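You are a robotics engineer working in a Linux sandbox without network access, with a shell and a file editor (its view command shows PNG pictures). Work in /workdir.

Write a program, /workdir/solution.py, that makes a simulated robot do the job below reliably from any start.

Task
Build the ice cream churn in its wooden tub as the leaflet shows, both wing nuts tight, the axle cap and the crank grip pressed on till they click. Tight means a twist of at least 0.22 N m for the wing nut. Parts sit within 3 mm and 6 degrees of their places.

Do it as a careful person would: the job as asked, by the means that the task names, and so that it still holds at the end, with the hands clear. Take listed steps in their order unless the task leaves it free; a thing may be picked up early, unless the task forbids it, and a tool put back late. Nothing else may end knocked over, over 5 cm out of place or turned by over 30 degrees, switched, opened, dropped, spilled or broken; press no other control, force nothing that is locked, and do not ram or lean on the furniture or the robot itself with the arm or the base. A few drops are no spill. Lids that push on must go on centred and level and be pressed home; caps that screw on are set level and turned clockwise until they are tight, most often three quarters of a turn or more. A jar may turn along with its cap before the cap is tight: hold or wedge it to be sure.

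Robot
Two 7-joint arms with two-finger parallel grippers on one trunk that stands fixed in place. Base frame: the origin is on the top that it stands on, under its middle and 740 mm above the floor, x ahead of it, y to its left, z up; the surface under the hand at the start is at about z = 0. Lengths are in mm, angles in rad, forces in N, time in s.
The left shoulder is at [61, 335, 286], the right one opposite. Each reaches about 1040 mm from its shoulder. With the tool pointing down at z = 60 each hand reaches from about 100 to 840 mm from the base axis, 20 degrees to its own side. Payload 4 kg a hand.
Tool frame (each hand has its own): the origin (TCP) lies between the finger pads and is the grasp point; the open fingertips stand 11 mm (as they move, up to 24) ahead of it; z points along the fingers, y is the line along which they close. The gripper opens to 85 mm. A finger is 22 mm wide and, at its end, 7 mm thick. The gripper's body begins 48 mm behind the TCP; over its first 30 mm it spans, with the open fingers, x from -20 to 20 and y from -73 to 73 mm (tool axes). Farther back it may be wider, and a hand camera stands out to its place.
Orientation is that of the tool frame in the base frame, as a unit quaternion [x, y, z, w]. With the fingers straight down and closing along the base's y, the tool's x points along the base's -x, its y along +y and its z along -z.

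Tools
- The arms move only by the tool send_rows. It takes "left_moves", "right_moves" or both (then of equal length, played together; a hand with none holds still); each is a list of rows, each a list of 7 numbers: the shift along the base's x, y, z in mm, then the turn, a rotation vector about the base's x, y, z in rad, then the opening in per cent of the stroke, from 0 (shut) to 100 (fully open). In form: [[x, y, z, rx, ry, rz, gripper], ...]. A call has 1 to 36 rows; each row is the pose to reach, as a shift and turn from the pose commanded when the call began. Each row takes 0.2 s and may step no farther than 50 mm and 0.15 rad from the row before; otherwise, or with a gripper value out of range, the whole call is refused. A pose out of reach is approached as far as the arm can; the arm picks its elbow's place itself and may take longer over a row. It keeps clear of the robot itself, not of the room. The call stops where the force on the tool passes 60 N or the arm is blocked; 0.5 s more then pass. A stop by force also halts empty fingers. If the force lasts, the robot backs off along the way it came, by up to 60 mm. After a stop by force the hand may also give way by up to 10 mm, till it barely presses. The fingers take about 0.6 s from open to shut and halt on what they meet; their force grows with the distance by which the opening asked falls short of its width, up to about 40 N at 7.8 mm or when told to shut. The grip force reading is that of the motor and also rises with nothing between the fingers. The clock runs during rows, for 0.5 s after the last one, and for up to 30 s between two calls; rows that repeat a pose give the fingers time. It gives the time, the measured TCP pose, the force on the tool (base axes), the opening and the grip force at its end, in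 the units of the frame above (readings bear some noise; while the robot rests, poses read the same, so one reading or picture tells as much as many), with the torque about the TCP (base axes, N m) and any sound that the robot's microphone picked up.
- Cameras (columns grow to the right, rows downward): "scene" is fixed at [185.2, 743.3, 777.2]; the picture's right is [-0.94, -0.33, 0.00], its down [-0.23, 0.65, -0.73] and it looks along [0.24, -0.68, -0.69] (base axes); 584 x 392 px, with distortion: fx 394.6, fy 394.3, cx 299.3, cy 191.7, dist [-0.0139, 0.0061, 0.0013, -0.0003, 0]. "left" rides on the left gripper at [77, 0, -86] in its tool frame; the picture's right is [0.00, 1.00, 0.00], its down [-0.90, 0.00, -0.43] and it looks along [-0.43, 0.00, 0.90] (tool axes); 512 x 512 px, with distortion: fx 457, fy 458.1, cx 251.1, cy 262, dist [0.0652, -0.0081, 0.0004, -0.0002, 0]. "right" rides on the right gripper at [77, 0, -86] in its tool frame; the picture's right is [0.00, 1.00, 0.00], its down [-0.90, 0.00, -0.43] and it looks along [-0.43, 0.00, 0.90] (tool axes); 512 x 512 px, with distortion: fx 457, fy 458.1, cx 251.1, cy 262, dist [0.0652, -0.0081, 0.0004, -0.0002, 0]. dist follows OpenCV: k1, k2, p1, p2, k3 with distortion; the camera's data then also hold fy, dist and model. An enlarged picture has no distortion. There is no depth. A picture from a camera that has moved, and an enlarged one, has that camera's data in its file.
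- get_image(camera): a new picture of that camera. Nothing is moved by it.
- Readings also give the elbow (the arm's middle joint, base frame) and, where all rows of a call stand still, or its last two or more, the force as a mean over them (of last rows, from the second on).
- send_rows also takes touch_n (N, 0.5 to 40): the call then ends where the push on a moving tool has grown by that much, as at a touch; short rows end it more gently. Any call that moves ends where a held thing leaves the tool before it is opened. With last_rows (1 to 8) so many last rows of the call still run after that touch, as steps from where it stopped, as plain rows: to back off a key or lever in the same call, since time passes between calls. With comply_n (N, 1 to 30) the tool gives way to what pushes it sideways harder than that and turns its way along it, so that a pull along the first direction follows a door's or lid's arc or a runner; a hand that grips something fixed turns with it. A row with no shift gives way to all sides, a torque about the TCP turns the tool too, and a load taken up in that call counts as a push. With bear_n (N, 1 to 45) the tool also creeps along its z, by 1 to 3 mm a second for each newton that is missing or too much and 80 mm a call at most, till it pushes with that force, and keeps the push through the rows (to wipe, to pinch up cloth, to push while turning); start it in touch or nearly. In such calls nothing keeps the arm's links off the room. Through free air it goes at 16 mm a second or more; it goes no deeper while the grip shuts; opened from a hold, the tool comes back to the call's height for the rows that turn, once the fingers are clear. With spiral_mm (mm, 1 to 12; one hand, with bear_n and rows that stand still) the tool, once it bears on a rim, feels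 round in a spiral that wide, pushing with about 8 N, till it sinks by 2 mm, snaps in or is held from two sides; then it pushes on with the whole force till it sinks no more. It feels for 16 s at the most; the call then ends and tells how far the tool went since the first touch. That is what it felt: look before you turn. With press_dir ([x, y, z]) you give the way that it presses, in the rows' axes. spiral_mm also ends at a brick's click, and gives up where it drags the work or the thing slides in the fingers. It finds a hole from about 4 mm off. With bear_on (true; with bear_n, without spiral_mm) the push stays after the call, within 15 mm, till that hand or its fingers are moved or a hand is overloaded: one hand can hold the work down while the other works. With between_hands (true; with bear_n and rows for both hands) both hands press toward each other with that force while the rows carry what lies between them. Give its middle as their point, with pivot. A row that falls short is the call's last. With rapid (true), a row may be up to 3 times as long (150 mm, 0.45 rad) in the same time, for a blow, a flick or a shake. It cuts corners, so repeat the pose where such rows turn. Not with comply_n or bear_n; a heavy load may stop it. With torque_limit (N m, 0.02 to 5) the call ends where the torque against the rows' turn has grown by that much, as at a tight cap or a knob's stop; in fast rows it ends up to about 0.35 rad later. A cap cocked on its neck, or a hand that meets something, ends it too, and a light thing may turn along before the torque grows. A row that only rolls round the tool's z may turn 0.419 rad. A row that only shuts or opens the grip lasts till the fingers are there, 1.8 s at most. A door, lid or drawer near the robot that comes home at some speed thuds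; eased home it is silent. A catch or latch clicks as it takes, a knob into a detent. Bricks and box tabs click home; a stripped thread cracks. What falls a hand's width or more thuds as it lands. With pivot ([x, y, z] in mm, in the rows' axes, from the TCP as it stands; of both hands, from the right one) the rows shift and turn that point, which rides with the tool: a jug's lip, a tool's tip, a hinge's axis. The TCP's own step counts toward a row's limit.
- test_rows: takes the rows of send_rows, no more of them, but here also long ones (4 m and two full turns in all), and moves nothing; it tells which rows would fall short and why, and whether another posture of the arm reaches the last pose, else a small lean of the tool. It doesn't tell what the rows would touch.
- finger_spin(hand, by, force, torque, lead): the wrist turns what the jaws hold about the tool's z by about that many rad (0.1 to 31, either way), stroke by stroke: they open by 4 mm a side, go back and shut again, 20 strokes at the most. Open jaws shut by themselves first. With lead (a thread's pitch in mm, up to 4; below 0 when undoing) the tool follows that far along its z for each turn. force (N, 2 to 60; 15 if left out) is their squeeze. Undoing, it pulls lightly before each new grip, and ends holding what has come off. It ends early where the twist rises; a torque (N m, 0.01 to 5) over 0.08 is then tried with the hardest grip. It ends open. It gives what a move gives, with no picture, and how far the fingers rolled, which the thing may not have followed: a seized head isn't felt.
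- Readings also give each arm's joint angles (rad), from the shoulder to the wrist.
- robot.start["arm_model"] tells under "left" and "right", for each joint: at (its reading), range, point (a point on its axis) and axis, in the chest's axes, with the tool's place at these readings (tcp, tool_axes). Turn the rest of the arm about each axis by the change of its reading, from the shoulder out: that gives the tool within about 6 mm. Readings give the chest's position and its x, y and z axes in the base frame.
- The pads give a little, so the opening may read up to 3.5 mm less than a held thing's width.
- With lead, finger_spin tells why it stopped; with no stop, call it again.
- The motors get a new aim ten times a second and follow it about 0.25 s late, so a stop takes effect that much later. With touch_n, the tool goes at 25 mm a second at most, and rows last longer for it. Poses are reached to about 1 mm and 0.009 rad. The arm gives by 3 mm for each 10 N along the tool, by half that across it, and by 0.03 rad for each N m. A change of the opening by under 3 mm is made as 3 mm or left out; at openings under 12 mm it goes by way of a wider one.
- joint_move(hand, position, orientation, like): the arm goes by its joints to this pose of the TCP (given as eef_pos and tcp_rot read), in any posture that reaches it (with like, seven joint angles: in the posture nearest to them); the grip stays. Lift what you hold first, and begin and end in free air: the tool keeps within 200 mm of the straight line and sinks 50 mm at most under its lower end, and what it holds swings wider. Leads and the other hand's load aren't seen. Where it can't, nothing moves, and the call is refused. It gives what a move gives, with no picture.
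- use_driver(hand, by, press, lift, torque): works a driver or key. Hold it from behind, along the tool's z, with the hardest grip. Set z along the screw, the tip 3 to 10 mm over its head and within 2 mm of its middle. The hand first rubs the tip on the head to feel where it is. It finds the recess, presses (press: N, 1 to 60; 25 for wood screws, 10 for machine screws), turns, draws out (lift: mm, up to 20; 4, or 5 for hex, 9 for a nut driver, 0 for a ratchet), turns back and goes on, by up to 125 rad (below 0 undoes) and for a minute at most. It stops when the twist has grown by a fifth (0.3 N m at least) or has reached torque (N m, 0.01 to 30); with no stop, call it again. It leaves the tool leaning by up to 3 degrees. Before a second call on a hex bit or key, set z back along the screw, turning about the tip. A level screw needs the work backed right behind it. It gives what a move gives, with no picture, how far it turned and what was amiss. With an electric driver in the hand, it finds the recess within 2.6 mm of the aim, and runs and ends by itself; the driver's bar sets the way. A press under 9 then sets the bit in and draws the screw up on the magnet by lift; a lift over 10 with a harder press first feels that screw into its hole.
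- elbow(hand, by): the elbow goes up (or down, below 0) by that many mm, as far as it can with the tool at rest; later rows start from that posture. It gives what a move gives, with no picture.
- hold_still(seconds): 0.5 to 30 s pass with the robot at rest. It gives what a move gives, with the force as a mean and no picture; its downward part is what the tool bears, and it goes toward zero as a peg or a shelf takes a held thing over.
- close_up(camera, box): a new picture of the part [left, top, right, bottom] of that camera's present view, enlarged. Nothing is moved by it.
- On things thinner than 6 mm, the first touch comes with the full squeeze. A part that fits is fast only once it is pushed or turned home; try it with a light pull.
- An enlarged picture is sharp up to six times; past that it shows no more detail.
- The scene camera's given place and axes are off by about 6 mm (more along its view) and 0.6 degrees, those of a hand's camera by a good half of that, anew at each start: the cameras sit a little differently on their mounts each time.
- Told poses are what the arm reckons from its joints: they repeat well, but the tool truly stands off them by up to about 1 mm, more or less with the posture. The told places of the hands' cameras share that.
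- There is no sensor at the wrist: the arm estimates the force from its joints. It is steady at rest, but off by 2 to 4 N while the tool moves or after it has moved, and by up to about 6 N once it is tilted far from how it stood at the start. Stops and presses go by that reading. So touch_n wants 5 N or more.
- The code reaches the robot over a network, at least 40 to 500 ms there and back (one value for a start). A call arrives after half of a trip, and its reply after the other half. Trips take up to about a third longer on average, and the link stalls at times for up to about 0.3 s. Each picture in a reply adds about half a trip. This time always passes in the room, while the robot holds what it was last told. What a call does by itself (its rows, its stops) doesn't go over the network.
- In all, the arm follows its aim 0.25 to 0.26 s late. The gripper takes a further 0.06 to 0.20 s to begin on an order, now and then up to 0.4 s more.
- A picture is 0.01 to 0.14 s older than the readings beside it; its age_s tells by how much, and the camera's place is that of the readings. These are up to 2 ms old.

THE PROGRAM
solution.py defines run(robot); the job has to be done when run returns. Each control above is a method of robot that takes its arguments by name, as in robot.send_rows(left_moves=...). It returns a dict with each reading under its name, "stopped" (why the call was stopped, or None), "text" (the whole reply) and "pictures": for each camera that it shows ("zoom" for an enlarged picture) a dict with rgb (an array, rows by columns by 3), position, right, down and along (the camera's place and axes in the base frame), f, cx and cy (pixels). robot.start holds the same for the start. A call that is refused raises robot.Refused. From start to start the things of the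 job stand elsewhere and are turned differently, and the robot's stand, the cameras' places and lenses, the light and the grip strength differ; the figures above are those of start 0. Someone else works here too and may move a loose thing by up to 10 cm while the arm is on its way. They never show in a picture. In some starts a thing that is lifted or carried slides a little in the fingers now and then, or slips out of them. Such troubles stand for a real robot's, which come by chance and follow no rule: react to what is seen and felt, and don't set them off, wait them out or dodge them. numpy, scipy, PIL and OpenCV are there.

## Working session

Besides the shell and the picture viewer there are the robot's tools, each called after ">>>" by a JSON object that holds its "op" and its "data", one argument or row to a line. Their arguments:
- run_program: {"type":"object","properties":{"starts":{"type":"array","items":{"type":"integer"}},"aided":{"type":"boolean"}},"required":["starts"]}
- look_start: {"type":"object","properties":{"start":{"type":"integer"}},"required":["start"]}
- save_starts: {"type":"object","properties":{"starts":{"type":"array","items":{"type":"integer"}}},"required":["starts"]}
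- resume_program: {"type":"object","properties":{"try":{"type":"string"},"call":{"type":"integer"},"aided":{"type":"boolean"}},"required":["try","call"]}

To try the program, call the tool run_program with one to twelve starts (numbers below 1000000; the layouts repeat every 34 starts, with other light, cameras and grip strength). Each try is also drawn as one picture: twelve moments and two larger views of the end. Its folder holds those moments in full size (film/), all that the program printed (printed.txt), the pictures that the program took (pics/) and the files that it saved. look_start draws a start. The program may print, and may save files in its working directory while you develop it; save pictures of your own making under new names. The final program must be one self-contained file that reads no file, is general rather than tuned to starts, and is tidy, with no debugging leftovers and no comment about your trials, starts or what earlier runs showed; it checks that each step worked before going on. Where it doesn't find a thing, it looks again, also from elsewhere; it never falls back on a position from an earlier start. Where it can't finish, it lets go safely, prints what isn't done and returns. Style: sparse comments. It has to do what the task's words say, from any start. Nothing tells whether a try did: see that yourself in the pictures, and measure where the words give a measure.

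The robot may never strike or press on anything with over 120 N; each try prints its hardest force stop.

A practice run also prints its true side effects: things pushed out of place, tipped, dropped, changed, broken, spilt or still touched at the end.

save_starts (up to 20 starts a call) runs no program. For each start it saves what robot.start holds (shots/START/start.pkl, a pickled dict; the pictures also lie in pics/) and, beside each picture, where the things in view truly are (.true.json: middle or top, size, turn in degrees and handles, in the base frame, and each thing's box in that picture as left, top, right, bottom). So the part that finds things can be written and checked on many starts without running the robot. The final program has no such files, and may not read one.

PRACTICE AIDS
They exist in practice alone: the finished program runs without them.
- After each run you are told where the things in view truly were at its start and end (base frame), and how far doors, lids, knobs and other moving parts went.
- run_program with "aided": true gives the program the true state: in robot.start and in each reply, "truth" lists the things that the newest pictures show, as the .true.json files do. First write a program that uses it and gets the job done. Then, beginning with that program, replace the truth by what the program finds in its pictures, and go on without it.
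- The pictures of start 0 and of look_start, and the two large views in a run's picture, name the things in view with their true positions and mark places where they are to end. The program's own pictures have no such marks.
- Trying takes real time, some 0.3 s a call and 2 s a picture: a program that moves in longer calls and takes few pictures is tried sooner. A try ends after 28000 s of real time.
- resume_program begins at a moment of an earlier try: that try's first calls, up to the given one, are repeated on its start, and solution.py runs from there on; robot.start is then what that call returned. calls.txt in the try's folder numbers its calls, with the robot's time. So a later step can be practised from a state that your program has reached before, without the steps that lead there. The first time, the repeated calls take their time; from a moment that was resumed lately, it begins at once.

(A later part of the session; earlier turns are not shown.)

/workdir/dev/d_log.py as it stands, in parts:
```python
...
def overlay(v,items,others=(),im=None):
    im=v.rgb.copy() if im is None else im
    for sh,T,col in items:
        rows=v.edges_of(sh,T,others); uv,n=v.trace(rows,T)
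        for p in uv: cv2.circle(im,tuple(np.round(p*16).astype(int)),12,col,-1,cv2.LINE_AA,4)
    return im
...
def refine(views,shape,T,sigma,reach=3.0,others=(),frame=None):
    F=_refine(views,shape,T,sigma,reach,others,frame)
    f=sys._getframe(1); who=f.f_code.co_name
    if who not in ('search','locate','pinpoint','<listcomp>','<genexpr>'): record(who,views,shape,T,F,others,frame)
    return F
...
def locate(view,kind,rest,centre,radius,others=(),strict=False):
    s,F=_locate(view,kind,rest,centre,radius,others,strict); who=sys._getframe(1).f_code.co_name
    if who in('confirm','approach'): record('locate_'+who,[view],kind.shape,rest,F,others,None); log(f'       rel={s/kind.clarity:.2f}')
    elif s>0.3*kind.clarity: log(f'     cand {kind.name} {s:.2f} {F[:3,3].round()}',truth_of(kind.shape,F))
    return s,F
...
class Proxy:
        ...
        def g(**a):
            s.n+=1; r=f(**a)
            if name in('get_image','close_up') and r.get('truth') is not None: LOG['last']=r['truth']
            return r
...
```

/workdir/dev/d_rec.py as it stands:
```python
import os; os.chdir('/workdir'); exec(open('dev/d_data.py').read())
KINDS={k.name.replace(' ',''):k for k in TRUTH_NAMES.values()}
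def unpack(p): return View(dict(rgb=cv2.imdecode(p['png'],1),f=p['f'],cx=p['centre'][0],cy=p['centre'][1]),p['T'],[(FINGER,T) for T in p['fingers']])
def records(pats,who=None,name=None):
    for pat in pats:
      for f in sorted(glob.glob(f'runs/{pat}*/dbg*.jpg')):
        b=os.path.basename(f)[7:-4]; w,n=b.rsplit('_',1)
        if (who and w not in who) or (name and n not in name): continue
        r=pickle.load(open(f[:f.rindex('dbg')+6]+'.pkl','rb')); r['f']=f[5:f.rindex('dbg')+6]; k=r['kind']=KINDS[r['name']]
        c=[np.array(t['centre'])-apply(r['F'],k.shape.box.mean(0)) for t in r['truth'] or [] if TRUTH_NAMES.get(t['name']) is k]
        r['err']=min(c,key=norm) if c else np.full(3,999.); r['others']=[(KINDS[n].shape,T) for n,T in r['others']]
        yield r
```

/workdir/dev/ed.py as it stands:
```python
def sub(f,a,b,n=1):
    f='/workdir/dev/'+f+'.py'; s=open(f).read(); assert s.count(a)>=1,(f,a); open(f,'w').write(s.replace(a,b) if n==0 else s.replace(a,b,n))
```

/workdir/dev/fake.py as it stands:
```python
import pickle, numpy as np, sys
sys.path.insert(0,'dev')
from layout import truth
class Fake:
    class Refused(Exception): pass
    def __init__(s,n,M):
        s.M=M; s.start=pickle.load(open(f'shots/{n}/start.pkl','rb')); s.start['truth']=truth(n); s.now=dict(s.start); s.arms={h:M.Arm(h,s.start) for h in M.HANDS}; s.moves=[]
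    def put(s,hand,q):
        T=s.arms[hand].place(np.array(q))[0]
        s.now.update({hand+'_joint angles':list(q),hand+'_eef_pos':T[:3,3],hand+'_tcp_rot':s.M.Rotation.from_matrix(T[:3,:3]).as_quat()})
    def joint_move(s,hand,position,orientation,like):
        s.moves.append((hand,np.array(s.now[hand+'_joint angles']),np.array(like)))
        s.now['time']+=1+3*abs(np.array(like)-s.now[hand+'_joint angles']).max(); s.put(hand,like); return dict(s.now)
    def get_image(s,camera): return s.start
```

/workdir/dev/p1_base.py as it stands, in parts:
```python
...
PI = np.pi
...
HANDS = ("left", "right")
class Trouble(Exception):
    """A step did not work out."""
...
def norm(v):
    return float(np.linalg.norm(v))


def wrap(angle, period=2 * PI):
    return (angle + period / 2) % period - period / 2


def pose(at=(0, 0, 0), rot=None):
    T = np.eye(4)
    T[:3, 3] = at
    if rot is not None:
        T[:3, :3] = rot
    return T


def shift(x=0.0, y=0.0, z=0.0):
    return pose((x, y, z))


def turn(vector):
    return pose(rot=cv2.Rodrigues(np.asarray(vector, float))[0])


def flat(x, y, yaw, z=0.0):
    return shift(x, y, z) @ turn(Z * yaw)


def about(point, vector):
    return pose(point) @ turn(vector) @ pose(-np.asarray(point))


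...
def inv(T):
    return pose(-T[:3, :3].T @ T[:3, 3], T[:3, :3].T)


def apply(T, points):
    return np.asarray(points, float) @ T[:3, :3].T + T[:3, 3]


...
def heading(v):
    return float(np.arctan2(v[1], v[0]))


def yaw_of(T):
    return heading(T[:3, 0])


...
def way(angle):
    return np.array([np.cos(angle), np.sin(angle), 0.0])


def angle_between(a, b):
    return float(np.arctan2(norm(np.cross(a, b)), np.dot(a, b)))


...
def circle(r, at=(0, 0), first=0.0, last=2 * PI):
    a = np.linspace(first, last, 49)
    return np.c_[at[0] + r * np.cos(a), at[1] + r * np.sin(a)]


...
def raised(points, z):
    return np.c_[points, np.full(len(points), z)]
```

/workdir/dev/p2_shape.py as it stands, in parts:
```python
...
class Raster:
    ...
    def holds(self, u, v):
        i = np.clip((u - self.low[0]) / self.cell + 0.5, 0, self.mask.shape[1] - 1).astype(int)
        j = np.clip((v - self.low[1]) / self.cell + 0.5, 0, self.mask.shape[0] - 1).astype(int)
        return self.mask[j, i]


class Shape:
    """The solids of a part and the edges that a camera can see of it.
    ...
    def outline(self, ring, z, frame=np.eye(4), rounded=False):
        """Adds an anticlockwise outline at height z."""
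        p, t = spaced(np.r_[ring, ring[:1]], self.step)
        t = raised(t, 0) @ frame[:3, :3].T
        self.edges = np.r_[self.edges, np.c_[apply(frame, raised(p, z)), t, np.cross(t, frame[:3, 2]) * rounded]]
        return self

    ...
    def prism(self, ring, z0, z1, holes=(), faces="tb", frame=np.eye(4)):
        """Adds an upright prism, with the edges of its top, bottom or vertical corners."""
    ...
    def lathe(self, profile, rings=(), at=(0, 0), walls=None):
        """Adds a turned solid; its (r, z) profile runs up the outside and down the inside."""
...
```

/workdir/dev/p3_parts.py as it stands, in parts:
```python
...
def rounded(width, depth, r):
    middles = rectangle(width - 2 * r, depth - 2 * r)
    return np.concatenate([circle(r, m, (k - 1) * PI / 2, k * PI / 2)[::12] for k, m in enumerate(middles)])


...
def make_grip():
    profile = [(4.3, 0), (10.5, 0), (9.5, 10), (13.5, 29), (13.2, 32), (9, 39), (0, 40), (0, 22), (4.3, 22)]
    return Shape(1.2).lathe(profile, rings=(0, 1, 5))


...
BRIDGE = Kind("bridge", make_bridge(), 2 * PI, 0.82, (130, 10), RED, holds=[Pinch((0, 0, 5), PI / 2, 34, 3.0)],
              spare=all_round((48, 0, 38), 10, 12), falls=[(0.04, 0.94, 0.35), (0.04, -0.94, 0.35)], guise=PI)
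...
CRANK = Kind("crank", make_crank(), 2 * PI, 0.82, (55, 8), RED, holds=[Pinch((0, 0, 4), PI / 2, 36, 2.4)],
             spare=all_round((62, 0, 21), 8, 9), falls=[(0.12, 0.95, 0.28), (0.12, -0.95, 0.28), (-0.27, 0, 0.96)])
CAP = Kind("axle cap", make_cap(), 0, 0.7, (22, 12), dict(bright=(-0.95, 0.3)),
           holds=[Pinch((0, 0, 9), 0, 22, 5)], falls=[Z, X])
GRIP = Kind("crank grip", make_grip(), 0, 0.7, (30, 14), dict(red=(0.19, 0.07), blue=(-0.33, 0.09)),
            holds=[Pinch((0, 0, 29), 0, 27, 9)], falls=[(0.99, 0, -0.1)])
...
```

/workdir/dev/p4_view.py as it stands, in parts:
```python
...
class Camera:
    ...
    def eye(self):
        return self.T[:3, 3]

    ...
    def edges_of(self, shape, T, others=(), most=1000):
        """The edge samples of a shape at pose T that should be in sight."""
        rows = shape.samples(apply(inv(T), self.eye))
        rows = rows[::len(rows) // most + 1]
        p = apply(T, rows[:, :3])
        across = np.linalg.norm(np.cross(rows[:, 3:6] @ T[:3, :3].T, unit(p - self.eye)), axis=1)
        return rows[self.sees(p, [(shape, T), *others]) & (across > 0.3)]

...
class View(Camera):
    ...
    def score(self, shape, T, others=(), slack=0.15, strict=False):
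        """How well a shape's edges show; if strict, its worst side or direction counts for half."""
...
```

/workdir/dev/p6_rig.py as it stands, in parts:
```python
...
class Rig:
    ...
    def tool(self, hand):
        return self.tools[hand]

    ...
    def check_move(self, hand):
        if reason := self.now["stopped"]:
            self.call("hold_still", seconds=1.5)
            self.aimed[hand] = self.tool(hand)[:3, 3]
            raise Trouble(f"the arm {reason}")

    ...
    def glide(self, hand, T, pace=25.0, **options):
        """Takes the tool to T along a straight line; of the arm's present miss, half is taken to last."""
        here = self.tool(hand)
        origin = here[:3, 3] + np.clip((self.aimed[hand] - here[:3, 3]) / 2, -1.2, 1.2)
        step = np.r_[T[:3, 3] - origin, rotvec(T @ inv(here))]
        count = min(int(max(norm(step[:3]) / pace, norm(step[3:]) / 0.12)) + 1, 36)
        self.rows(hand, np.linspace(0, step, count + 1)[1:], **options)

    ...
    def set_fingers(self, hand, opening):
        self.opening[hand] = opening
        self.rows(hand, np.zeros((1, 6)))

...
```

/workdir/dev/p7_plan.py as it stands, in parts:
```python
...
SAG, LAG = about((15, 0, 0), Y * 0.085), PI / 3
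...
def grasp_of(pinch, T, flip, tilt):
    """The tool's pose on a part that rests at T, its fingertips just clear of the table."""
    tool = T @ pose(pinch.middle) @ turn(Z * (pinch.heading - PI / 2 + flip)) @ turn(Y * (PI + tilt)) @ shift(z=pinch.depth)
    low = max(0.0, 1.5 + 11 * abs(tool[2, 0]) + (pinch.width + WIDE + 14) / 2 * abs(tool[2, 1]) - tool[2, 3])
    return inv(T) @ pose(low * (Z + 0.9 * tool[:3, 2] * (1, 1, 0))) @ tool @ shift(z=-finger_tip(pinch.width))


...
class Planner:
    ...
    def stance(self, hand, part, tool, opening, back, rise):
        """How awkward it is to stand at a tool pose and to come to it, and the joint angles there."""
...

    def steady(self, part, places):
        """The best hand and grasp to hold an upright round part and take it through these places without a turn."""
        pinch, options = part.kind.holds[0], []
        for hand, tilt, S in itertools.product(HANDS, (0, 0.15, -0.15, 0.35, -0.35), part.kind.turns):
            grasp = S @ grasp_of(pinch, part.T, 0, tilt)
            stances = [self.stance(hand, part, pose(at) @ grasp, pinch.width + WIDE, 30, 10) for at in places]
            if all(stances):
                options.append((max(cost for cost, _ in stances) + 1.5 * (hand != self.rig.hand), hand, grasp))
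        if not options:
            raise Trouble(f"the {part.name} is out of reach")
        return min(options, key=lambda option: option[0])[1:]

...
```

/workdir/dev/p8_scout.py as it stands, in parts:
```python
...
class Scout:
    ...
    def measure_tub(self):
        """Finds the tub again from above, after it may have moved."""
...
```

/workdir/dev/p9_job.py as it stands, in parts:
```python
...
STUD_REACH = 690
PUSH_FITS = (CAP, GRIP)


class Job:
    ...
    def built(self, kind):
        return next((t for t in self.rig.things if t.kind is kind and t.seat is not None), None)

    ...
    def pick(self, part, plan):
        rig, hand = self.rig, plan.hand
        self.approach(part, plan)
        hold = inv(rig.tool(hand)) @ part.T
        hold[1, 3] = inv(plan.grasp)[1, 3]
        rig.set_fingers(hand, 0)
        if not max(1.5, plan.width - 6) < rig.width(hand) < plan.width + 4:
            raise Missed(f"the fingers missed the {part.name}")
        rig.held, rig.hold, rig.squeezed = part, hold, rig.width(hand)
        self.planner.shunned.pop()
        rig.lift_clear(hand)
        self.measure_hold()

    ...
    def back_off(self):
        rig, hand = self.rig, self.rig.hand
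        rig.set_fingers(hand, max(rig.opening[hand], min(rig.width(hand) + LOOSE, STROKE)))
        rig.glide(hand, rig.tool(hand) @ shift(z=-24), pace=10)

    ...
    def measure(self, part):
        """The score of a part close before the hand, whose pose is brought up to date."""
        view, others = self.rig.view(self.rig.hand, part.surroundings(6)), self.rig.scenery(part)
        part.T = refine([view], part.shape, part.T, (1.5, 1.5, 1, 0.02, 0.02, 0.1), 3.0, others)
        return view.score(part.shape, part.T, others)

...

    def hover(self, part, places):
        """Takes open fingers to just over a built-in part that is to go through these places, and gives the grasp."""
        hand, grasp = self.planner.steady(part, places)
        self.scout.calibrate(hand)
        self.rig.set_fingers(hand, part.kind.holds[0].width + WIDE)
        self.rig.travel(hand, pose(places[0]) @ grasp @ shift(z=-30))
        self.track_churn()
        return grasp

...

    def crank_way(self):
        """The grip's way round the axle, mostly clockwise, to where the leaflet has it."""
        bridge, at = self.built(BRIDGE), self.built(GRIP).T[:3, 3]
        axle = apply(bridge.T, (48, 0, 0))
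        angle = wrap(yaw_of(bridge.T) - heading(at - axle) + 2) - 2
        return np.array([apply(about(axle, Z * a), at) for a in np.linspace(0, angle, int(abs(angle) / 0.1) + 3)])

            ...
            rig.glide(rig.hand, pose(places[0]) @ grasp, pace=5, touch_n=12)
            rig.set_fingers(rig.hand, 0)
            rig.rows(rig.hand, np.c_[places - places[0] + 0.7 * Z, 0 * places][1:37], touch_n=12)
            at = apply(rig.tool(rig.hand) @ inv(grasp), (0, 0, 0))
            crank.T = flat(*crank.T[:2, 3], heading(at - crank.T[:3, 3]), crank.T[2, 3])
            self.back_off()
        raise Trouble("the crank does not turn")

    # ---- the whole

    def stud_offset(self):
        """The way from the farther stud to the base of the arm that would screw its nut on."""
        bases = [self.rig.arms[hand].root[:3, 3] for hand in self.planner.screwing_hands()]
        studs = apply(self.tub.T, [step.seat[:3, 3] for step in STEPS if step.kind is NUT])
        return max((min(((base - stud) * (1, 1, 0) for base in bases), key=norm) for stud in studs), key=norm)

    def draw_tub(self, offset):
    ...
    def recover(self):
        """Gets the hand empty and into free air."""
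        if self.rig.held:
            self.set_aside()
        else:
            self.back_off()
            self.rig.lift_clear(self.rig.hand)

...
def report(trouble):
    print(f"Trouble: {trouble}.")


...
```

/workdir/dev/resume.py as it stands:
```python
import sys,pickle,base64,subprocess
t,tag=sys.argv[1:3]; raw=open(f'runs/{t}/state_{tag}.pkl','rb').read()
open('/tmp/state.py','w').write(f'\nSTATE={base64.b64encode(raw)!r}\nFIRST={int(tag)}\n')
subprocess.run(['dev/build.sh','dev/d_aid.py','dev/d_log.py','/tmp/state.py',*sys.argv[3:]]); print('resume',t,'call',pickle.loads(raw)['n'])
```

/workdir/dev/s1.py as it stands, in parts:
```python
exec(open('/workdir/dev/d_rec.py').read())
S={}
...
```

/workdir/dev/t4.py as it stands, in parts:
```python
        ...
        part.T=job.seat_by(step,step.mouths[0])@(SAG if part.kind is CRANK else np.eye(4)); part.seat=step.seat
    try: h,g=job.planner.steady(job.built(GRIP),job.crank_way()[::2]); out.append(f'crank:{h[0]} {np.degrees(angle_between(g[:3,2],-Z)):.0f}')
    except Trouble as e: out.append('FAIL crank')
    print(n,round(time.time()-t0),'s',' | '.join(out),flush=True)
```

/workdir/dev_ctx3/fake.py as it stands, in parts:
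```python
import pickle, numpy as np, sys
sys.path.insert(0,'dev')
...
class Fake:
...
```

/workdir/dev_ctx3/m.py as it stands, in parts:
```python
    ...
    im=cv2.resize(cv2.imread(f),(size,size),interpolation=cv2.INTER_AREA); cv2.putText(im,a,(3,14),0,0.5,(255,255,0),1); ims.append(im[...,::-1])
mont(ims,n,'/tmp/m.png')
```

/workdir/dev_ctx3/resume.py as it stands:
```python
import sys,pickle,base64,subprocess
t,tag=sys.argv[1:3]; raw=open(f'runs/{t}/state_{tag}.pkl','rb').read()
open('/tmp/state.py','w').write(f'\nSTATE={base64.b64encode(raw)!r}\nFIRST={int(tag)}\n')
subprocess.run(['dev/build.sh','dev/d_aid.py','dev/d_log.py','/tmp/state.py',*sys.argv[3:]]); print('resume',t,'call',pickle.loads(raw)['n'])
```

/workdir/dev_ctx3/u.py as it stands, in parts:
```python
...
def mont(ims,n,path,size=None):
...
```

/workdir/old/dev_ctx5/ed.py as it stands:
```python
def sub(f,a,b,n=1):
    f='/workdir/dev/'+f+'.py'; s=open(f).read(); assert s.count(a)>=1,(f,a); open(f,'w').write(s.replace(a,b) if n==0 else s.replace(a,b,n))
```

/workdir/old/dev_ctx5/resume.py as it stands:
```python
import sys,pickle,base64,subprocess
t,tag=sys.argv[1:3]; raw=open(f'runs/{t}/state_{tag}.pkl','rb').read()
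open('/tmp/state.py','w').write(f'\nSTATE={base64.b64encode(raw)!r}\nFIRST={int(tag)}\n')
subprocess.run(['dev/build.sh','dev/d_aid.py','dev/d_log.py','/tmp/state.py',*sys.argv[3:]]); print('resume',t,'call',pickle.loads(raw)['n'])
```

```bash
cd /workdir/dev; cat > /tmp/e.py <<'EOF'
from ed import sub
sub('p2_shape','''    An edge sample is a row: a point, the tangent there, and for a rounded edge the way
    out of the material, as such an edge shows only on the far side.''','''    An edge sample is a row: a point, the tangent there, and for a rounded edge the normals
    of its two faces, as such an edge shows only where just one of them is turned to the eye.''')
sub('p2_shape','self.edges = np.zeros((0, 9))','self.edges = np.zeros((0, 12))')
sub('p2_shape','''    def outline(self, ring, z, frame=np.eye(4), rounded=False):
        """Adds an anticlockwise outline at height z."""''','''    def outline(self, ring, z, frame=np.eye(4), between=np.zeros((2, 2))):
        """Adds an anticlockwise outline at height z; a rounded one lies between two (outward, upward) slopes."""''')
sub('p2_shape','''        self.edges = np.r_[self.edges, np.c_[apply(frame, raised(p, z)), t, np.cross(t, frame[:3, 2]) * rounded]]''',
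'''        normals = [up * np.cross(t, frame[:3, 2]) - out * frame[:3, 2] for out, up in between]
        self.edges = np.r_[self.edges, np.hstack([apply(frame, raised(p, z)), t, *normals])]''')
sub('p2_shape','(count, 1)), 0 * p]]','(count, 1)), 0 * p, 0 * p]]')
sub('p2_shape','def lathe(self, profile, rings=(), at=(0, 0), walls=None):','def lathe(self, profile, rings=(), at=(0, 0), walls=None, soft=()):')
sub('p2_shape','''            self.outline(circle(r, at), z)
''','''            self.outline(circle(r, at), z)
        for k in soft:
            self.outline(circle(profile[k, 0], at), profile[k, 1], between=np.diff(profile[k - 1:k + 2], axis=0))
''')
sub('p2_shape','''        rows = [self.edges[((eye - self.edges[:, :3]) * self.edges[:, 6:]).sum(1) <= 0, :6]]''',
'''        facing = ((eye - self.edges[:, None, :3]) * self.edges[:, 6:].reshape(-1, 2, 3)).sum(2)
        rows = [self.edges[facing.prod(1) <= 0, :6]]''')
sub('p3_parts','''    s = Shape(2.5).prism(rounded(48, 22, 2.5), 0, 124, faces="b").outline(rounded(47.4, 21.4, 2.5), 123.3, rounded=True)
''','''    s = Shape(2.5).prism(rounded(48, 22, 2.5), 0, 124, faces="b")
    s.outline(rounded(47.4, 21.4, 2.5), 123.3, between=[(0, 1), (-1, 0)])
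''')
sub('p3_parts','''    s = Shape(1.0).lathe([(5, 0), (11, 0), (11, 12), (9, 15), (0, 16), (0, 12), (5, 12)], rings=(1,), walls=(1,))
    return s.outline(circle(10.8), 13, rounded=True)''','''    profile = [(5, 0), (11, 0), (11, 12.5), (9, 15), (0, 16), (0, 12), (5, 12)]
    return Shape(1.0).lathe(profile, rings=(1,), soft=(2, 3))''')
sub('p3_parts','return Shape(1.2).lathe(profile, rings=(0, 1, 5))','return Shape(1.2).lathe(profile, rings=(0, 1), soft=(3, 4, 5))')
EOF
python3 /tmp/e.py; cat d_data.py; sed -n 1,80p d_fit.py; cat u.py
```

```text
import sys,pickle,glob,json; sys.path[:0]=['dev','.']
from u import mont
from layout import truth
for f in sorted(glob.glob('dev/p[0-9]*.py'))+['dev/d_aid.py']: exec(compile(open(f).read(),f,'exec'))
def fingers(tool,width): return [(FINGER, tool @ turn(Z * a) @ shift(0, width / 2, finger_tip(width))) for a in (0, PI)]
def logview(l,mount=np.eye(4)):
    v=View(dict(rgb=l['rgb'],f=l['f'],cx=l['centre'][0],cy=l['centre'][1]),l['told']@mount,fingers(l['tool'],l['width'])); v.tool=l['tool']; return v
def dataset(shots=True):
    for s in (6,12,17,25):
        D=pickle.load(open(f'runs/010_start{s}/log.pkl','rb'))
        for i,l in enumerate(D['log']): yield f'{s}:{i}{l["tag"]}',logview(l),[truth_pose(t) for t in D['truth']]
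    for s in range(34 if shots else 0):
        st=pickle.load(open(f'shots/{s}/start.pkl','rb'))
        for h in HANDS:
            p=st['pictures'][h]; tool=pose(st[h+'_eef_pos'],Rotation.from_quat(st[h+'_tcp_rot']).as_matrix())
            yield f'{s}:{h}',View(p,pose(p['position'],Rig.axes_of(p)),fingers(tool,85)),[truth_pose(t) for t in truth(s)]
def overlay(v,items,up=1,col=(0,255,0),im=None):
    im=cv2.resize(v.rgb,None,fx=up,fy=up,interpolation=cv2.INTER_CUBIC) if im is None else im
    for sh,T in items:
        rows=v.edges_of(sh,T); uv,n=v.trace(rows,T)
        for p in uv: cv2.circle(im,tuple(np.round(((p+.5)*up-.5)*16).astype(int)),9,col,-1,cv2.LINE_AA,4)
    return im
import sys,pickle; sys.path.insert(0,'dev')
from u import mont
for f in ['p1_base','p2_shape','p3_parts','p4_view']: exec(open(f'dev/{f}.py').read())
np.set_printoptions(precision=2,suppress=True,linewidth=200)
def overlay(v,items,up=1):
    im=cv2.resize(v.rgb,None,fx=up,fy=up,interpolation=cv2.INTER_CUBIC)
    for sh,T in items:
        rows=v.edges_of(sh,T); uv,n=v.trace(rows,T)
        for p in uv: cv2.circle(im,tuple(np.round(((p+.5)*up-.5)*16).astype(int)),12,(0,255,0),-1,cv2.LINE_AA,4)
    return im
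def bundle(obs,shape,poses,mounts,free_mount=False,free_dims=True,view_sig=0,reaches=(4,3,2,1.2,.8,.6),dimsig=2,posedof=(0,1,5),fixpose=False):
    """obs: list of (view, pose index). reach in mm"""
    G=shape.groups; dims=np.zeros((G,2)); nv=len(obs); vs=np.zeros((nv,3)); hs=list(mounts)
    npar=6*len(poses)+6*len(hs)+2*G+3*nv; o1=6*len(poses); o2=o1+6*len(hs); o3=o2+2*G
    for reach in reaches:
        A=[];b=[];W=[];gs=[]
        for i,(v,k) in enumerate(obs):
            v.T=pose(vs[i])@v.told@mounts[v.hand]; T=poses[k]
            rows=v.edges_of(shape,T).copy()
            if len(rows)<3: continue
            g=rows[:,9].astype(int); rows[:,:3]+=rows[:,6:9]*dims[g,:1]+Z*dims[g,1:]
            uv,n=v.trace(rows,T); p=apply(T,rows[:,:3]); sc=v.scale(p.mean(0))
            off,stg=v.find_edges(uv,n,max(reach*sc,1.5))
            Jw=np.stack([((v.project(p+.01*e)-uv)*n).sum(1)/.01 for e in np.eye(3)],1)
            J=np.zeros((len(p),npar)); Jo=Jw@T[:3,:3]
            J[:,6*k:6*k+6]=np.c_[Jo,np.cross(rows[:,:3],Jo)]
            Jc=Jw@v.T[:3,:3]; pc=apply(inv(v.T),p); h=hs.index(v.hand)
            J[:,o1+6*h:o1+6*h+6]=-np.c_[Jc,np.cross(pc,Jc)]
            J[np.arange(len(p)),o2+2*g]=(Jo*rows[:,6:9]).sum(1); J[np.arange(len(p)),o2+2*g+1]=Jo[:,2]
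            J[:,o3+3*i:o3+3*i+3]=-Jw
            A.append(J/sc);b.append(off/sc);W.append(stg**2/(stg**2+FAINT**2));gs.append(g)
        A=np.concatenate(A);b=np.concatenate(b);W=np.concatenate(W);gs=np.concatenate(gs)
        sig=np.full(npar,1e-7); cur=np.zeros(npar)
        for k in range(len(poses)):
            for d in posedof: sig[6*k+d]=(30 if d<3 else .3) if not fixpose else 1e-7
        if free_mount: sig[o1:o2]=np.tile([5,5,5,.01,.01,.01],len(hs))
        if free_dims is not False:
            sig[o2:o3]=dimsig*(np.ones((G,2)) if free_dims is True else free_dims).ravel()+1e-7; cur[o2:o3]=dims.ravel()
        if view_sig: sig[o3:]=view_sig; cur[o3:]=vs.ravel()
        x=np.zeros(npar)
        for c in (2,1,.5,.35,.25):
            w=W/(1+((b-A@x)/(c*reach))**2)**2/.5**2
            x=np.linalg.solve(A.T@(A*w[:,None])+np.diag(1/sig**2),A.T@(w*b)-cur/sig**2)
        for k in range(len(poses)): poses[k]=poses[k]@nudge(x[6*k:6*k+6])
        for j,h in enumerate(hs): mounts[h]=mounts[h]@nudge(x[o1+6*j:o1+6*j+6])
        dims+=x[o2:o3].reshape(G,2); vs+=x[o3:].reshape(nv,3)
    r=b-A@x
    allr=shape.samples(np.array([300.,0,100]))
    for i,(v,k) in enumerate(obs): v.T=pose(vs[i])@v.told@mounts[v.hand]
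    if free_dims is not False:
      for g in range(G):
        m=gs==g; e=allr[allr[:,9]==g]
        if m.sum()>3 and len(e): print(f' g{g} lo{e[:,:3].min(0).round(1)} hi{e[:,:3].max(0).round(1)} n={m.sum()} w={W[m].mean():.2f} dout={dims[g,0]:.2f} dz={dims[g,1]:.2f} mad={np.median(abs(r[m])):.2f}')
    print('mad',np.median(abs(r)))
    return vs
def show(T): return np.r_[T[:3,3],np.degrees(rotvec(T))]
import pickle,numpy as np,cv2
from scipy.spatial.transform import Rotation as Rot
np.set_printoptions(precision=3,suppress=True,linewidth=200)
def mont(ims,n,path,size=None):
    ims=[cv2.resize(i,(size,size),interpolation=cv2.INTER_AREA) if size else i for i in ims]
    while len(ims)%n: ims.append(ims[0]*0)
    cv2.imwrite(path,np.vstack([np.hstack(ims[i:i+n]) for i in range(0,len(ims),n)])[...,::-1])Traceback (most recent call last):
  File "/tmp/e.py", line 1, in <module>
    from ed import sub
ModuleNotFoundError: No module named 'ed'
```

```bash
cd /workdir/dev; PYTHONPATH=. python3 /tmp/e.py; cd ..; cat > /tmp/g.py <<'EOF'
exec(open('/workdir/dev/d_rec.py').read())
ims=[]
for name in ('crankgrip','axlecap'):
  R=[r for r in records(['028','023'],['locate_approach','approach','measure_hold','measure'],[name]) if norm(r['err'])<9]
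  print(name,len(R))
  for r in R:
    v=unpack(r['views'][-1]); sh=r['kind'].shape
    T0=pose(r['err'])@r['F']
    T=refine([v],sh,T0,(1,1,1,.03,.03,.03),2.5,r['others'])
    print(r['f'],r['who'],f"{v.score(sh,T,r['others']):.2f}",len(v.edges_of(sh,T)),(T-T0)[:3,3].round(1))
    if name=='crankgrip': ims.append(cv2.resize(overlay(v,[(sh,T)]),(300,300),interpolation=cv2.INTER_AREA))
mont(ims[::max(1,len(ims)//15)][:15],5,'/tmp/m.png')
EOF
python3 /tmp/g.py | cut -c1-90 | awk 'NR%2==1'
```

```text
crankgrip 105
028_start0/dbg166 locate_approach 0.82 126 [0.7 0.6 0.6]
028_start0/dbg168 measure_hold 0.79 70 [ 0.8 -0.3 -0.3]
028_start0/dbg171 measure_hold 0.79 72 [ 0.8 -0.4 -0.2]
028_start0/dbg173 measure_hold 0.76 65 [ 0.2 -0.4 -2. ]
028_start0/dbg175 measure_hold 0.63 80 [ 0.4 -0.5 -0.5]
028_start0/dbg180 locate_approach 0.82 67 [ 0.  -0.2 -0.3]
028_start1/dbg173 approach 0.89 116 [ 0.6  0.1 -0.1]
028_start1/dbg175 measure_hold 0.82 96 [ 0.3 -0.1 -0.7]
028_start1/dbg177 approach 0.81 116 [ 0.3  0.3 -0.4]
028_start1/dbg179 measure_hold 0.80 127 [ 0.7 -0.3 -0.1]
028_start1/dbg183 measure 0.82 125 [ 0.7 -0.4  0.1]
028_start17/dbg191 locate_approach 0.89 125 [-0.5  0.   0.3]
028_start17/dbg193 measure_hold 0.58 93 [-1.6  0.6 -0.2]
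028_start17/dbg198 measure_hold 0.57 69 [ 0.2 -0.4 -1.4]
028_start17/dbg202 measure_hold 0.80 109 [ 0.4 -0.1 -0.3]
028_start17/dbg204 measure_hold 0.69 84 [ 0.7 -0.5 -0.8]
028_start17/dbg206 approach 0.76 117 [ 0.3  0.6 -0.4]
028_start17/dbg208 measure_hold 0.77 122 [0.3 0.4 0.5]
028_start17/dbg212 measure 0.79 114 [ 0.1 -0.1  0.6]
028_start5/dbg180 locate_approach 0.89 127 [0.  0.3 0.4]
028_start5/dbg182 measure_hold 0.79 67 [-0.1 -0.6  0.2]
028_start5/dbg184 locate_approach 0.91 67 [ 0.   0.3 -0.4]
028_start5/dbg186 measure_hold 0.82 122 [-0.2 -0.2  0.2]
028_start5/dbg190 measure_hold 0.65 124 [ 0.6 -0.4  0.3]
028_start5/dbg201 measure 0.87 86 [ 0.2 -0.7  0.1]
023_start5/dbg176 locate_approach 0.89 126 [-0.2  0.4  0.2]
023_start5/dbg178 measure_hold 0.80 68 [ 0.2 -0.1  0.3]
023_start5/dbg180 measure_hold 0.79 67 [ 0.2  0.2 -0.1]
023_start5/dbg182 measure_hold 0.79 66 [ 0.2  0.3 -0.8]
023_start5/dbg184 measure_hold 0.83 68 [ 0.3 -0.4 -0.4]
023_start5/dbg186 approach 0.84 116 [-0.1  0.2 -0.3]
023_start5/dbg188 measure_hold 0.72 126 [0.2 0.1 0.1]
023_start5/dbg192 measure 0.85 130 [-0.3 -0.2  0.1]
023_start5/dbg197 approach 0.88 117 [ 0.1 -0.2  0.3]
023_start5/dbg199 measure_hold 0.58 95 [ 0.7 -0.6  0.2]
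023_start5/dbg204 approach 0.80 85 [ 0.  -0.6 -0.2]
023_start5/dbg206 measure_hold 0.79 67 [-0.4 -0.6 -0.3]
023_start5/dbg208 measure_hold 0.79 65 [-0.1 -0.3 -0.6]
023_start5/dbg210 measure_hold 0.78 76 [-0.5 -0.6  0.2]
023_start5/dbg212 locate_approach 0.92 68 [ 0.1 -0.1 -0.5]
023_start5/dbg214 measure_hold 0.76 127 [-0.1 -0.   0. ]
023_start5/dbg218 measure_hold 0.75 126 [-0.4 -0.2 -0.1]
023_start5/dbg231 approach 0.71 170 [-0.4 -0.2 -0.1]
023_start5/dbg233 measure_hold 0.75 155 [-0.2  0.2 -0.4]
023_start5/dbg235 approach 0.87 88 [-0.3 -0.4  0.4]
023_start5/dbg237 measure_hold 0.90 67 [ 0.  -0.1 -0.3]
023_start5/dbg239 approach 0.85 115 [ 0.3 -0.5 -0.1]
023_start5/dbg241 measure_hold 0.76 123 [-0.2 -0.3  0.5]
023_start5/dbg252 locate_approach 0.94 144 [-0.2 -0.6 -0.1]
023_start5/dbg254 measure_hold 0.72 165 [ 0.1 -0.1 -0.2]
023_start5/dbg256 locate_approach 0.88 128 [-0.1  0.4  0.3]
023_start5/dbg258 measure_hold 0.82 67 [-0.  -0.7  0.2]
axlecap 30
028_start1/dbg185 approach 0.82 93 [0.1 0.5 0.3]
028_start1/dbg187 measure_hold 0.72 94 [ 0.2 -0.8  0. ]
028_start1/dbg191 measure 0.79 98 [ 1.  -0.6  0.5]
028_start17/dbg214 approach 0.82 94 [-0.6  0.2  0.3]
028_start17/dbg216 measure_hold 0.72 81 [-0.1  0.5  1.2]
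028_start17/dbg220 measure 0.76 94 [-0.1 -0.4  0.7]
028_start5/dbg193 approach 0.84 94 [ 0.1 -0.2  0.4]
028_start5/dbg195 measure_hold 0.77 88 [-0.  -0.1  0.7]
028_start5/dbg199 measure 0.77 94 [-0.1 -0.2  0.6]
023_start0/dbg163 approach 0.77 94 [ 0.1 -0.5  0.3]
023_start0/dbg165 measure_hold 0.59 93 [-0.1  0.5  0.6]
023_start0/dbg169 measure 0.65 94 [ 0.3 -0.4  0.6]
023_start5/dbg169 approach 0.86 94 [ 0.5 -0.3  0.7]
023_start5/dbg171 measure_hold 0.75 96 [0.3 0.1 0.9]
023_start5/dbg175 measure 0.80 94 [0.3 0.6 0.9]
```

View /tmp/m.png

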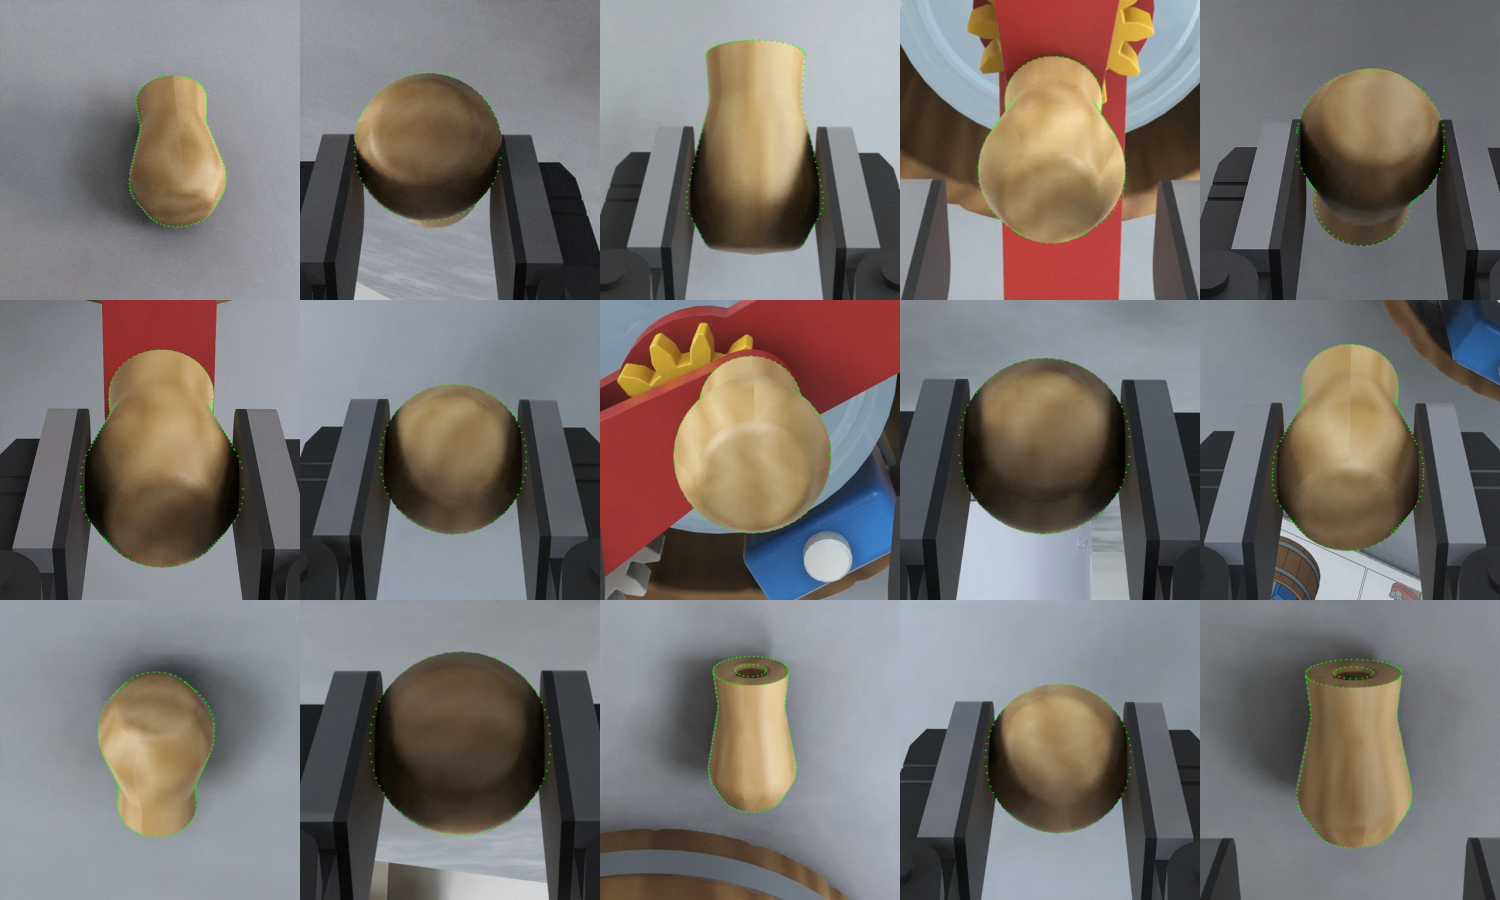

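```bash
cd /workdir/dev; cat > /tmp/e.py <<'EOF'
from ed import sub
sub('p3_parts','make_grip(), 0, 0.7,','make_grip(), 0, 0.78,')
s=open('p9_job.py').read()
a=s.index('    def crank_way(self):'); b=s.index('    # ---- the whole')
s=s[:a]+'''    def crank_stroke(self, angles):
        """Pushes the grip through these angles round the axle. It is stiff on its pin, so the fingers stay loose."""
        rig, crank, grip = self.rig, self.built(CRANK), self.built(GRIP)

        def places():
            return np.array([apply(about(crank.T[:3, 3], Z * a) @ crank.T, (62, 0, 7)) for a in angles])

        middle = yaw_of(crank.T) + (min(angles) + max(angles)) / 2
        grasp = self.hover(grip, places()[::3], (middle, middle + PI))
        self.measure_crank()
        rig.glide(rig.hand, pose(places()[0]) @ grasp, pace=5, touch_n=12)
        rig.check_move(rig.hand)
        rig.set_fingers(rig.hand, GRIP.holds[0].width + 3)
        rig.rows(rig.hand, np.c_[places() - places()[0], 0 * places()], touch_n=12)
        reached = apply(rig.tool(rig.hand) @ inv(grasp), (0, 0, 0))
        crank.T = flat(*crank.T[:2, 3], heading(reached - crank.T[:3, 3]), crank.T[2, 3])
        self.back_off()
        self.measure_crank()

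    def measure_crank(self):
        crank = self.built(CRANK)
        if self.measure(crank) < 0.4 * CRANK.clarity:
            raise Trouble("the crank is not where it should be")
        self.built(GRIP).T = crank.T @ shift(62, 0, 7)

    def crank_forward(self):
        """Turns the crank clockwise till it points outward, and rocks it there to even out the play in the gears."""
        crank, bridge = self.built(CRANK), self.built(BRIDGE)
        crank.T = crank.T @ inv(SAG)
        for _ in range(10):
            angle = wrap(yaw_of(crank.T) - yaw_of(bridge.T) - 2) + 2
            if abs(angle) < 0.04:
                return
            stops = [0, -0.9] if angle > 0.9 else [0, *np.subtract(ROCKING, angle)]
            try:
                self.crank_stroke(np.concatenate([np.linspace(a, b, int(abs(b - a) / 0.07) + 3) for a, b in zip(stops, stops[1:])]))
            except Trouble as trouble:
                report(trouble)
                self.recover()
                self.scout.measure_tub()
        raise Trouble("the crank does not turn")

'''+s[b:]
open('p9_job.py','w').write(s)
sub('p9_job','''    def hover(self, part, places):''','''    def hover(self, part, places, yaws=np.arange(24) * PI / 12):''')
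sub('p9_job','self.planner.steady(part, places)','self.planner.steady(part, places, yaws)')
sub('p9_job','PUSH_FITS = (CAP, GRIP)\n','PUSH_FITS = (CAP, GRIP)\nROCKING = (-0.25, 0.16, -0.08, 0.025)\n')
sub('p7_plan','def steady(self, part, places):','def steady(self, part, places, yaws):')
sub('p7_plan','''        for hand, tilt, S in itertools.product(HANDS, (0, 0.15, -0.15, 0.35, -0.35), part.kind.turns):
            grasp = S @ grasp_of(pinch, part.T, 0, tilt)''','''        for hand, tilt, yaw in itertools.product(HANDS, (0, 0.15, -0.15, 0.35, -0.35), yaws):
            grasp = turn(Z * yaw) @ grasp_of(pinch, part.T, PI / 2, tilt)''')
sub('t4','''    try: h,g=job.planner.steady(job.built(GRIP),job.crank_way()[::2]); out.append(f'crank:{h[0]} {np.degrees(angle_between(g[:3,2],-Z)):.0f}')
    except Trouble as e: out.append('FAIL crank')''','''    crank=job.built(CRANK); crank.T=crank.T@inv(SAG)
    for lo in (-0.9,-0.9,-0.9,-0.7):
        P=np.array([apply(about(crank.T[:3,3],Z*a)@crank.T,(62,0,7)) for a in np.linspace(0,lo,5)]); m=yaw_of(crank.T)+lo/2
        try: h,g=job.planner.steady(job.built(GRIP),P,(m,m+PI)); rig.hand=h; out.append(f'{h[0]}{np.degrees(angle_between(g[:3,2],-Z)):.0f}'); assert abs(g[:3,1]@way(m))<.01
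        except Trouble as e: out.append('FAIL crank')
        crank.T=crank.T@turn(Z*lo); job.built(GRIP).T=crank.T@shift(62,0,7)''')
EOF
PYTHONPATH=. python3 /tmp/e.py; cd ..; (python3 dev/t4.py $(seq 0 2 33) > /tmp/a.txt &  python3 dev/t4.py $(seq 1 2 33) > /tmp/b.txt; wait); cat /tmp/a.txt /tmp/b.txt | sort -n | awk '{print $1, $(NF-6),$(NF-4),$(NF-2),$NF, ($0 ~ /FAIL/ ? "FAIL":"")}' | paste - - - - 
```

```text
0 crank FAIL | crank FAIL	1 crank FAIL | crank FAIL	2 crank FAIL | crank FAIL	3 crank FAIL | crank FAIL
4 crank FAIL | crank FAIL	5 crank FAIL | crank FAIL	6 crank FAIL | crank FAIL	7 crank FAIL | crank FAIL
8 crank FAIL | crank FAIL	9 crank FAIL | crank FAIL	10 crank FAIL | crank FAIL	11 crank FAIL | crank FAIL
12 crank FAIL | crank FAIL	13 crank FAIL | crank FAIL	14 crank FAIL | crank FAIL	15 crank FAIL | crank FAIL
16 crank FAIL | crank FAIL	17 crank FAIL | crank FAIL	18 crank FAIL | crank FAIL	19 crank FAIL | crank FAIL
20 crank FAIL | crank FAIL	21 crank FAIL | crank FAIL	22 crank FAIL | crank FAIL	23 crank FAIL | crank FAIL
24 crank FAIL | crank FAIL	25 crank FAIL | crank FAIL	26 crank FAIL | crank FAIL	27 crank FAIL | crank FAIL
28 crank FAIL | crank FAIL	29 crank FAIL | crank FAIL	30 crank FAIL | crank FAIL	31 crank FAIL | crank FAIL
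32 crank FAIL | crank FAIL	33 crank FAIL | crank FAIL		
```

```bash
cd /workdir/dev; cat > /tmp/e.py <<'EOF'
from ed import sub
sub('p7_plan','def stance(self, hand, part, tool,','def stance(self, hand, but, tool,')
sub('p7_plan','but=[part], floor=-60','but, floor=-60')
sub('p7_plan','stances = [self.stance(hand, part, pose(at)','stances = [self.stance(hand, [part, *along], pose(at)')
sub('p7_plan','self.stance(hand, part,','self.stance(hand, [part],',0)
sub('p7_plan','def steady(self, part, places, yaws):','def steady(self, part, places, yaws, along):')
sub('p9_job','.stance(hand, part,','.stance(hand, [part],',0)
sub('p9_job','.stance(rig.hand, part,','.stance(rig.hand, [part],',0)
sub('p9_job','.stance(hand, None,','.stance(hand, [],')
sub('p9_job','.stance(hand, tub,','.stance(hand, [tub],')
sub('p9_job','yaws=np.arange(24) * PI / 12):','yaws=np.arange(24) * PI / 12, along=()):')
sub('p9_job','steady(part, places, yaws)','steady(part, places, yaws, along)')
sub('p9_job','(middle, middle + PI))','(middle, middle + PI), [crank])')
sub('t4','(m,m+PI))','(m,m+PI),[crank])')
EOF
PYTHONPATH=. python3 /tmp/e.py; grep -n "stance(" p[0-9]*.py | cut -c1-140; cd ..; (python3 dev/t4.py $(seq 0 2 33) > /tmp/a.txt &  python3 dev/t4.py $(seq 1 2 33) > /tmp/b.txt; wait); cat /tmp/a.txt /tmp/b.txt | sort -n | awk '{print $1, $(NF-6),$(NF-4),$(NF-2),$NF, ($0 ~ /FAIL/ ? "FAIL":"")}' | paste - - - -
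```

```text
p7_plan.py:56:    def stance(self, hand, but, tool, opening, back, rise):
p7_plan.py:79:                starts = [(S, grasp, self.stance(hand, [part], S @ grasp, pinch.width + WIDE, 45, 30)) for S, grasp in starts]
p7_plan.py:88:                ends = [(G, self.stance(hand, [part], G @ grasp, pinch.width + LOOSE, 24, rise)) for G in goals]
p7_plan.py:129:            stances = [self.stance(hand, [part, *along], pose(at) @ grasp, pinch.width + WIDE, 30, 10) for at in places]
p9_job.py:41:        if not self.planner.stance(hand, [part], part.T @ plan.grasp, opening, 40, 15):
p9_job.py:104:        stances = [(self.planner.stance(hand, [part], T @ inv(rig.hold), rig.width(hand) + LOOSE, 24, 30), T) for T in goals]
p9_job.py:126:            if any(self.planner.stance(rig.hand, [part], T @ inv(rig.hold), rig.width(rig.hand) + LOOSE, 24, 30) for T in goal
p9_job.py:421:            stances = [self.planner.stance(hand, [], tub.T @ grasp, 24, 45, 30),
p9_job.py:422:                       self.planner.stance(hand, [tub], pull @ tub.T @ grasp, 24, 24, 30)]
p9_job.py:497:                if isinstance(error, Lost):
p9_job.py:499:                if isinstance(error, Missed):
0 l0 l0 l0 l0 	1 l0 l0 l0 l0 	2 l0 l0 l0 l0 	3 l0 l0 l0 l0 
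4 r0 r0 r0 r0 	5 r0 r0 r0 r0 	6 r0 r0 r0 r0 	7 l0 l0 l0 l0 
8 r0 r0 r0 r0 	9 r0 r0 r0 r0 	10 r0 r0 r0 r0 	11 r0 r0 r0 r0 
12 l0 l0 l0 l0 	13 r0 r0 r0 r0 	14 r0 r0 r0 r0 	15 r0 r0 r0 r9 
16 l9 r0 r0 r0 	17 r9 r20 r9 r9 	18 l0 l9 l20 l20 	19 l0 l9 l20 l20 
20 r0 r0 r0 r0 	21 r9 r9 r0 r0 	22 l0 l0 l9 l9 	23 l0 l0 l0 l0 
24 r9 r20 r20 r20 	25 r0 r0 r0 r0 	26 r0 r0 r0 r0 	27 r0 r0 r0 r0 
28 r0 r0 r0 r0 	29 l0 l0 l9 l9 	30 r0 r0 r0 r0 	31 r0 r0 r0 r0 
32 r0 r0 r0 r0 	33 l9 l9 l0 l0 		
```

```bash
cd /workdir; python3 dev/resume.py 028_start5 14
```

```text
2134 solution.py
resume 028_start5 call 703
```

>>> {"op": "resume_program", "data": {
  "try": "028_start5",
  "call": 703,
  "aided": true
}}

```text
start 5: the program ran to its end; ended at 1291 s after 95 calls; force stops 0; side effects: none; picture: runs/029_start5/film.png
truly, at the start (base frame, mm): freezer block middle [764.0, -225.0, 66.0], turned -178.0 degrees; freezer block middle [564.0, -219.0, 66.0], turned -25.0 degrees; cream can middle [792.0, -67.0, 64.0], turned 174.0 degrees; churn paddle middle [354.0, -15.0, 86.0], turned -175.0 degrees; clear churn cover middle [950.0, 63.0, 11.0], turned -130.0 degrees; churn bridge middle [242.0, -236.0, 26.0], turned -175.0 degrees; brass bush middle [681.0, -167.0, 9.0], turned -169.0 degrees; small gear middle [741.0, 44.0, 5.0], turned 50.0 degrees; large gear middle [237.0, 52.0, 11.0], turned -147.0 degrees; crank arm middle [240.0, 248.0, 15.0], turned 117.0 degrees; wing nut middle [693.0, -227.0, 9.0], turned 88.0 degrees; wing nut middle [227.0, -135.0, 9.0], turned -104.0 degrees; axle cap middle [353.0, 66.0, 8.0], turned -121.0 degrees; wooden crank grip middle [133.0, -12.0, 12.0], turned -100.0 degrees; churn tub middle [550.0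, 5.0, 90.0], turned -180.0 degrees; leaflet middle [578.0, -384.0, 133.0], turned 179.0 degrees
truly, at the end (base frame, mm): freezer block middle [551.0, -61.0, 78.0], turned -180.0 degrees; freezer block middle [550.0, 70.0, 78.0], turned 0.0 degrees; cream can middle [551.0, 5.0, 76.0], turned -127.0 degrees; churn paddle middle [552.0, 5.0, 102.0], turned 165.0 degrees; clear churn cover middle [552.0, 4.0, 145.0], turned -37.0 degrees; churn bridge middle [551.0, 5.0, 185.0], turned 180.0 degrees; small gear middle [552.0, 5.0, 183.0], turned 84.0 degrees; large gear middle [502.0, 5.0, 189.0], turned 2.0 degrees; crank arm middle [475.0, 5.0, 207.0], turned 180.0 degrees; wing nut middle [438.0, 6.0, 179.0], turned 46.0 degrees; axle cap middle [503.0, 5.0, 209.0], turned -136.0 degrees; wooden crank grip middle [439.0, 5.0, 219.0], turned -78.0 degrees
Trouble: [1145s] the crank is not where it should be.
Trouble: [1162s] the crank is not where it should be.
Trouble: [1177s] the crank is not where it should be.
Trouble: [1194s] the crank is not where it should be.
Trouble: [1210s] the crank is not where it should be.
Trouble: [1226s] the crank is not where it should be.
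done
```

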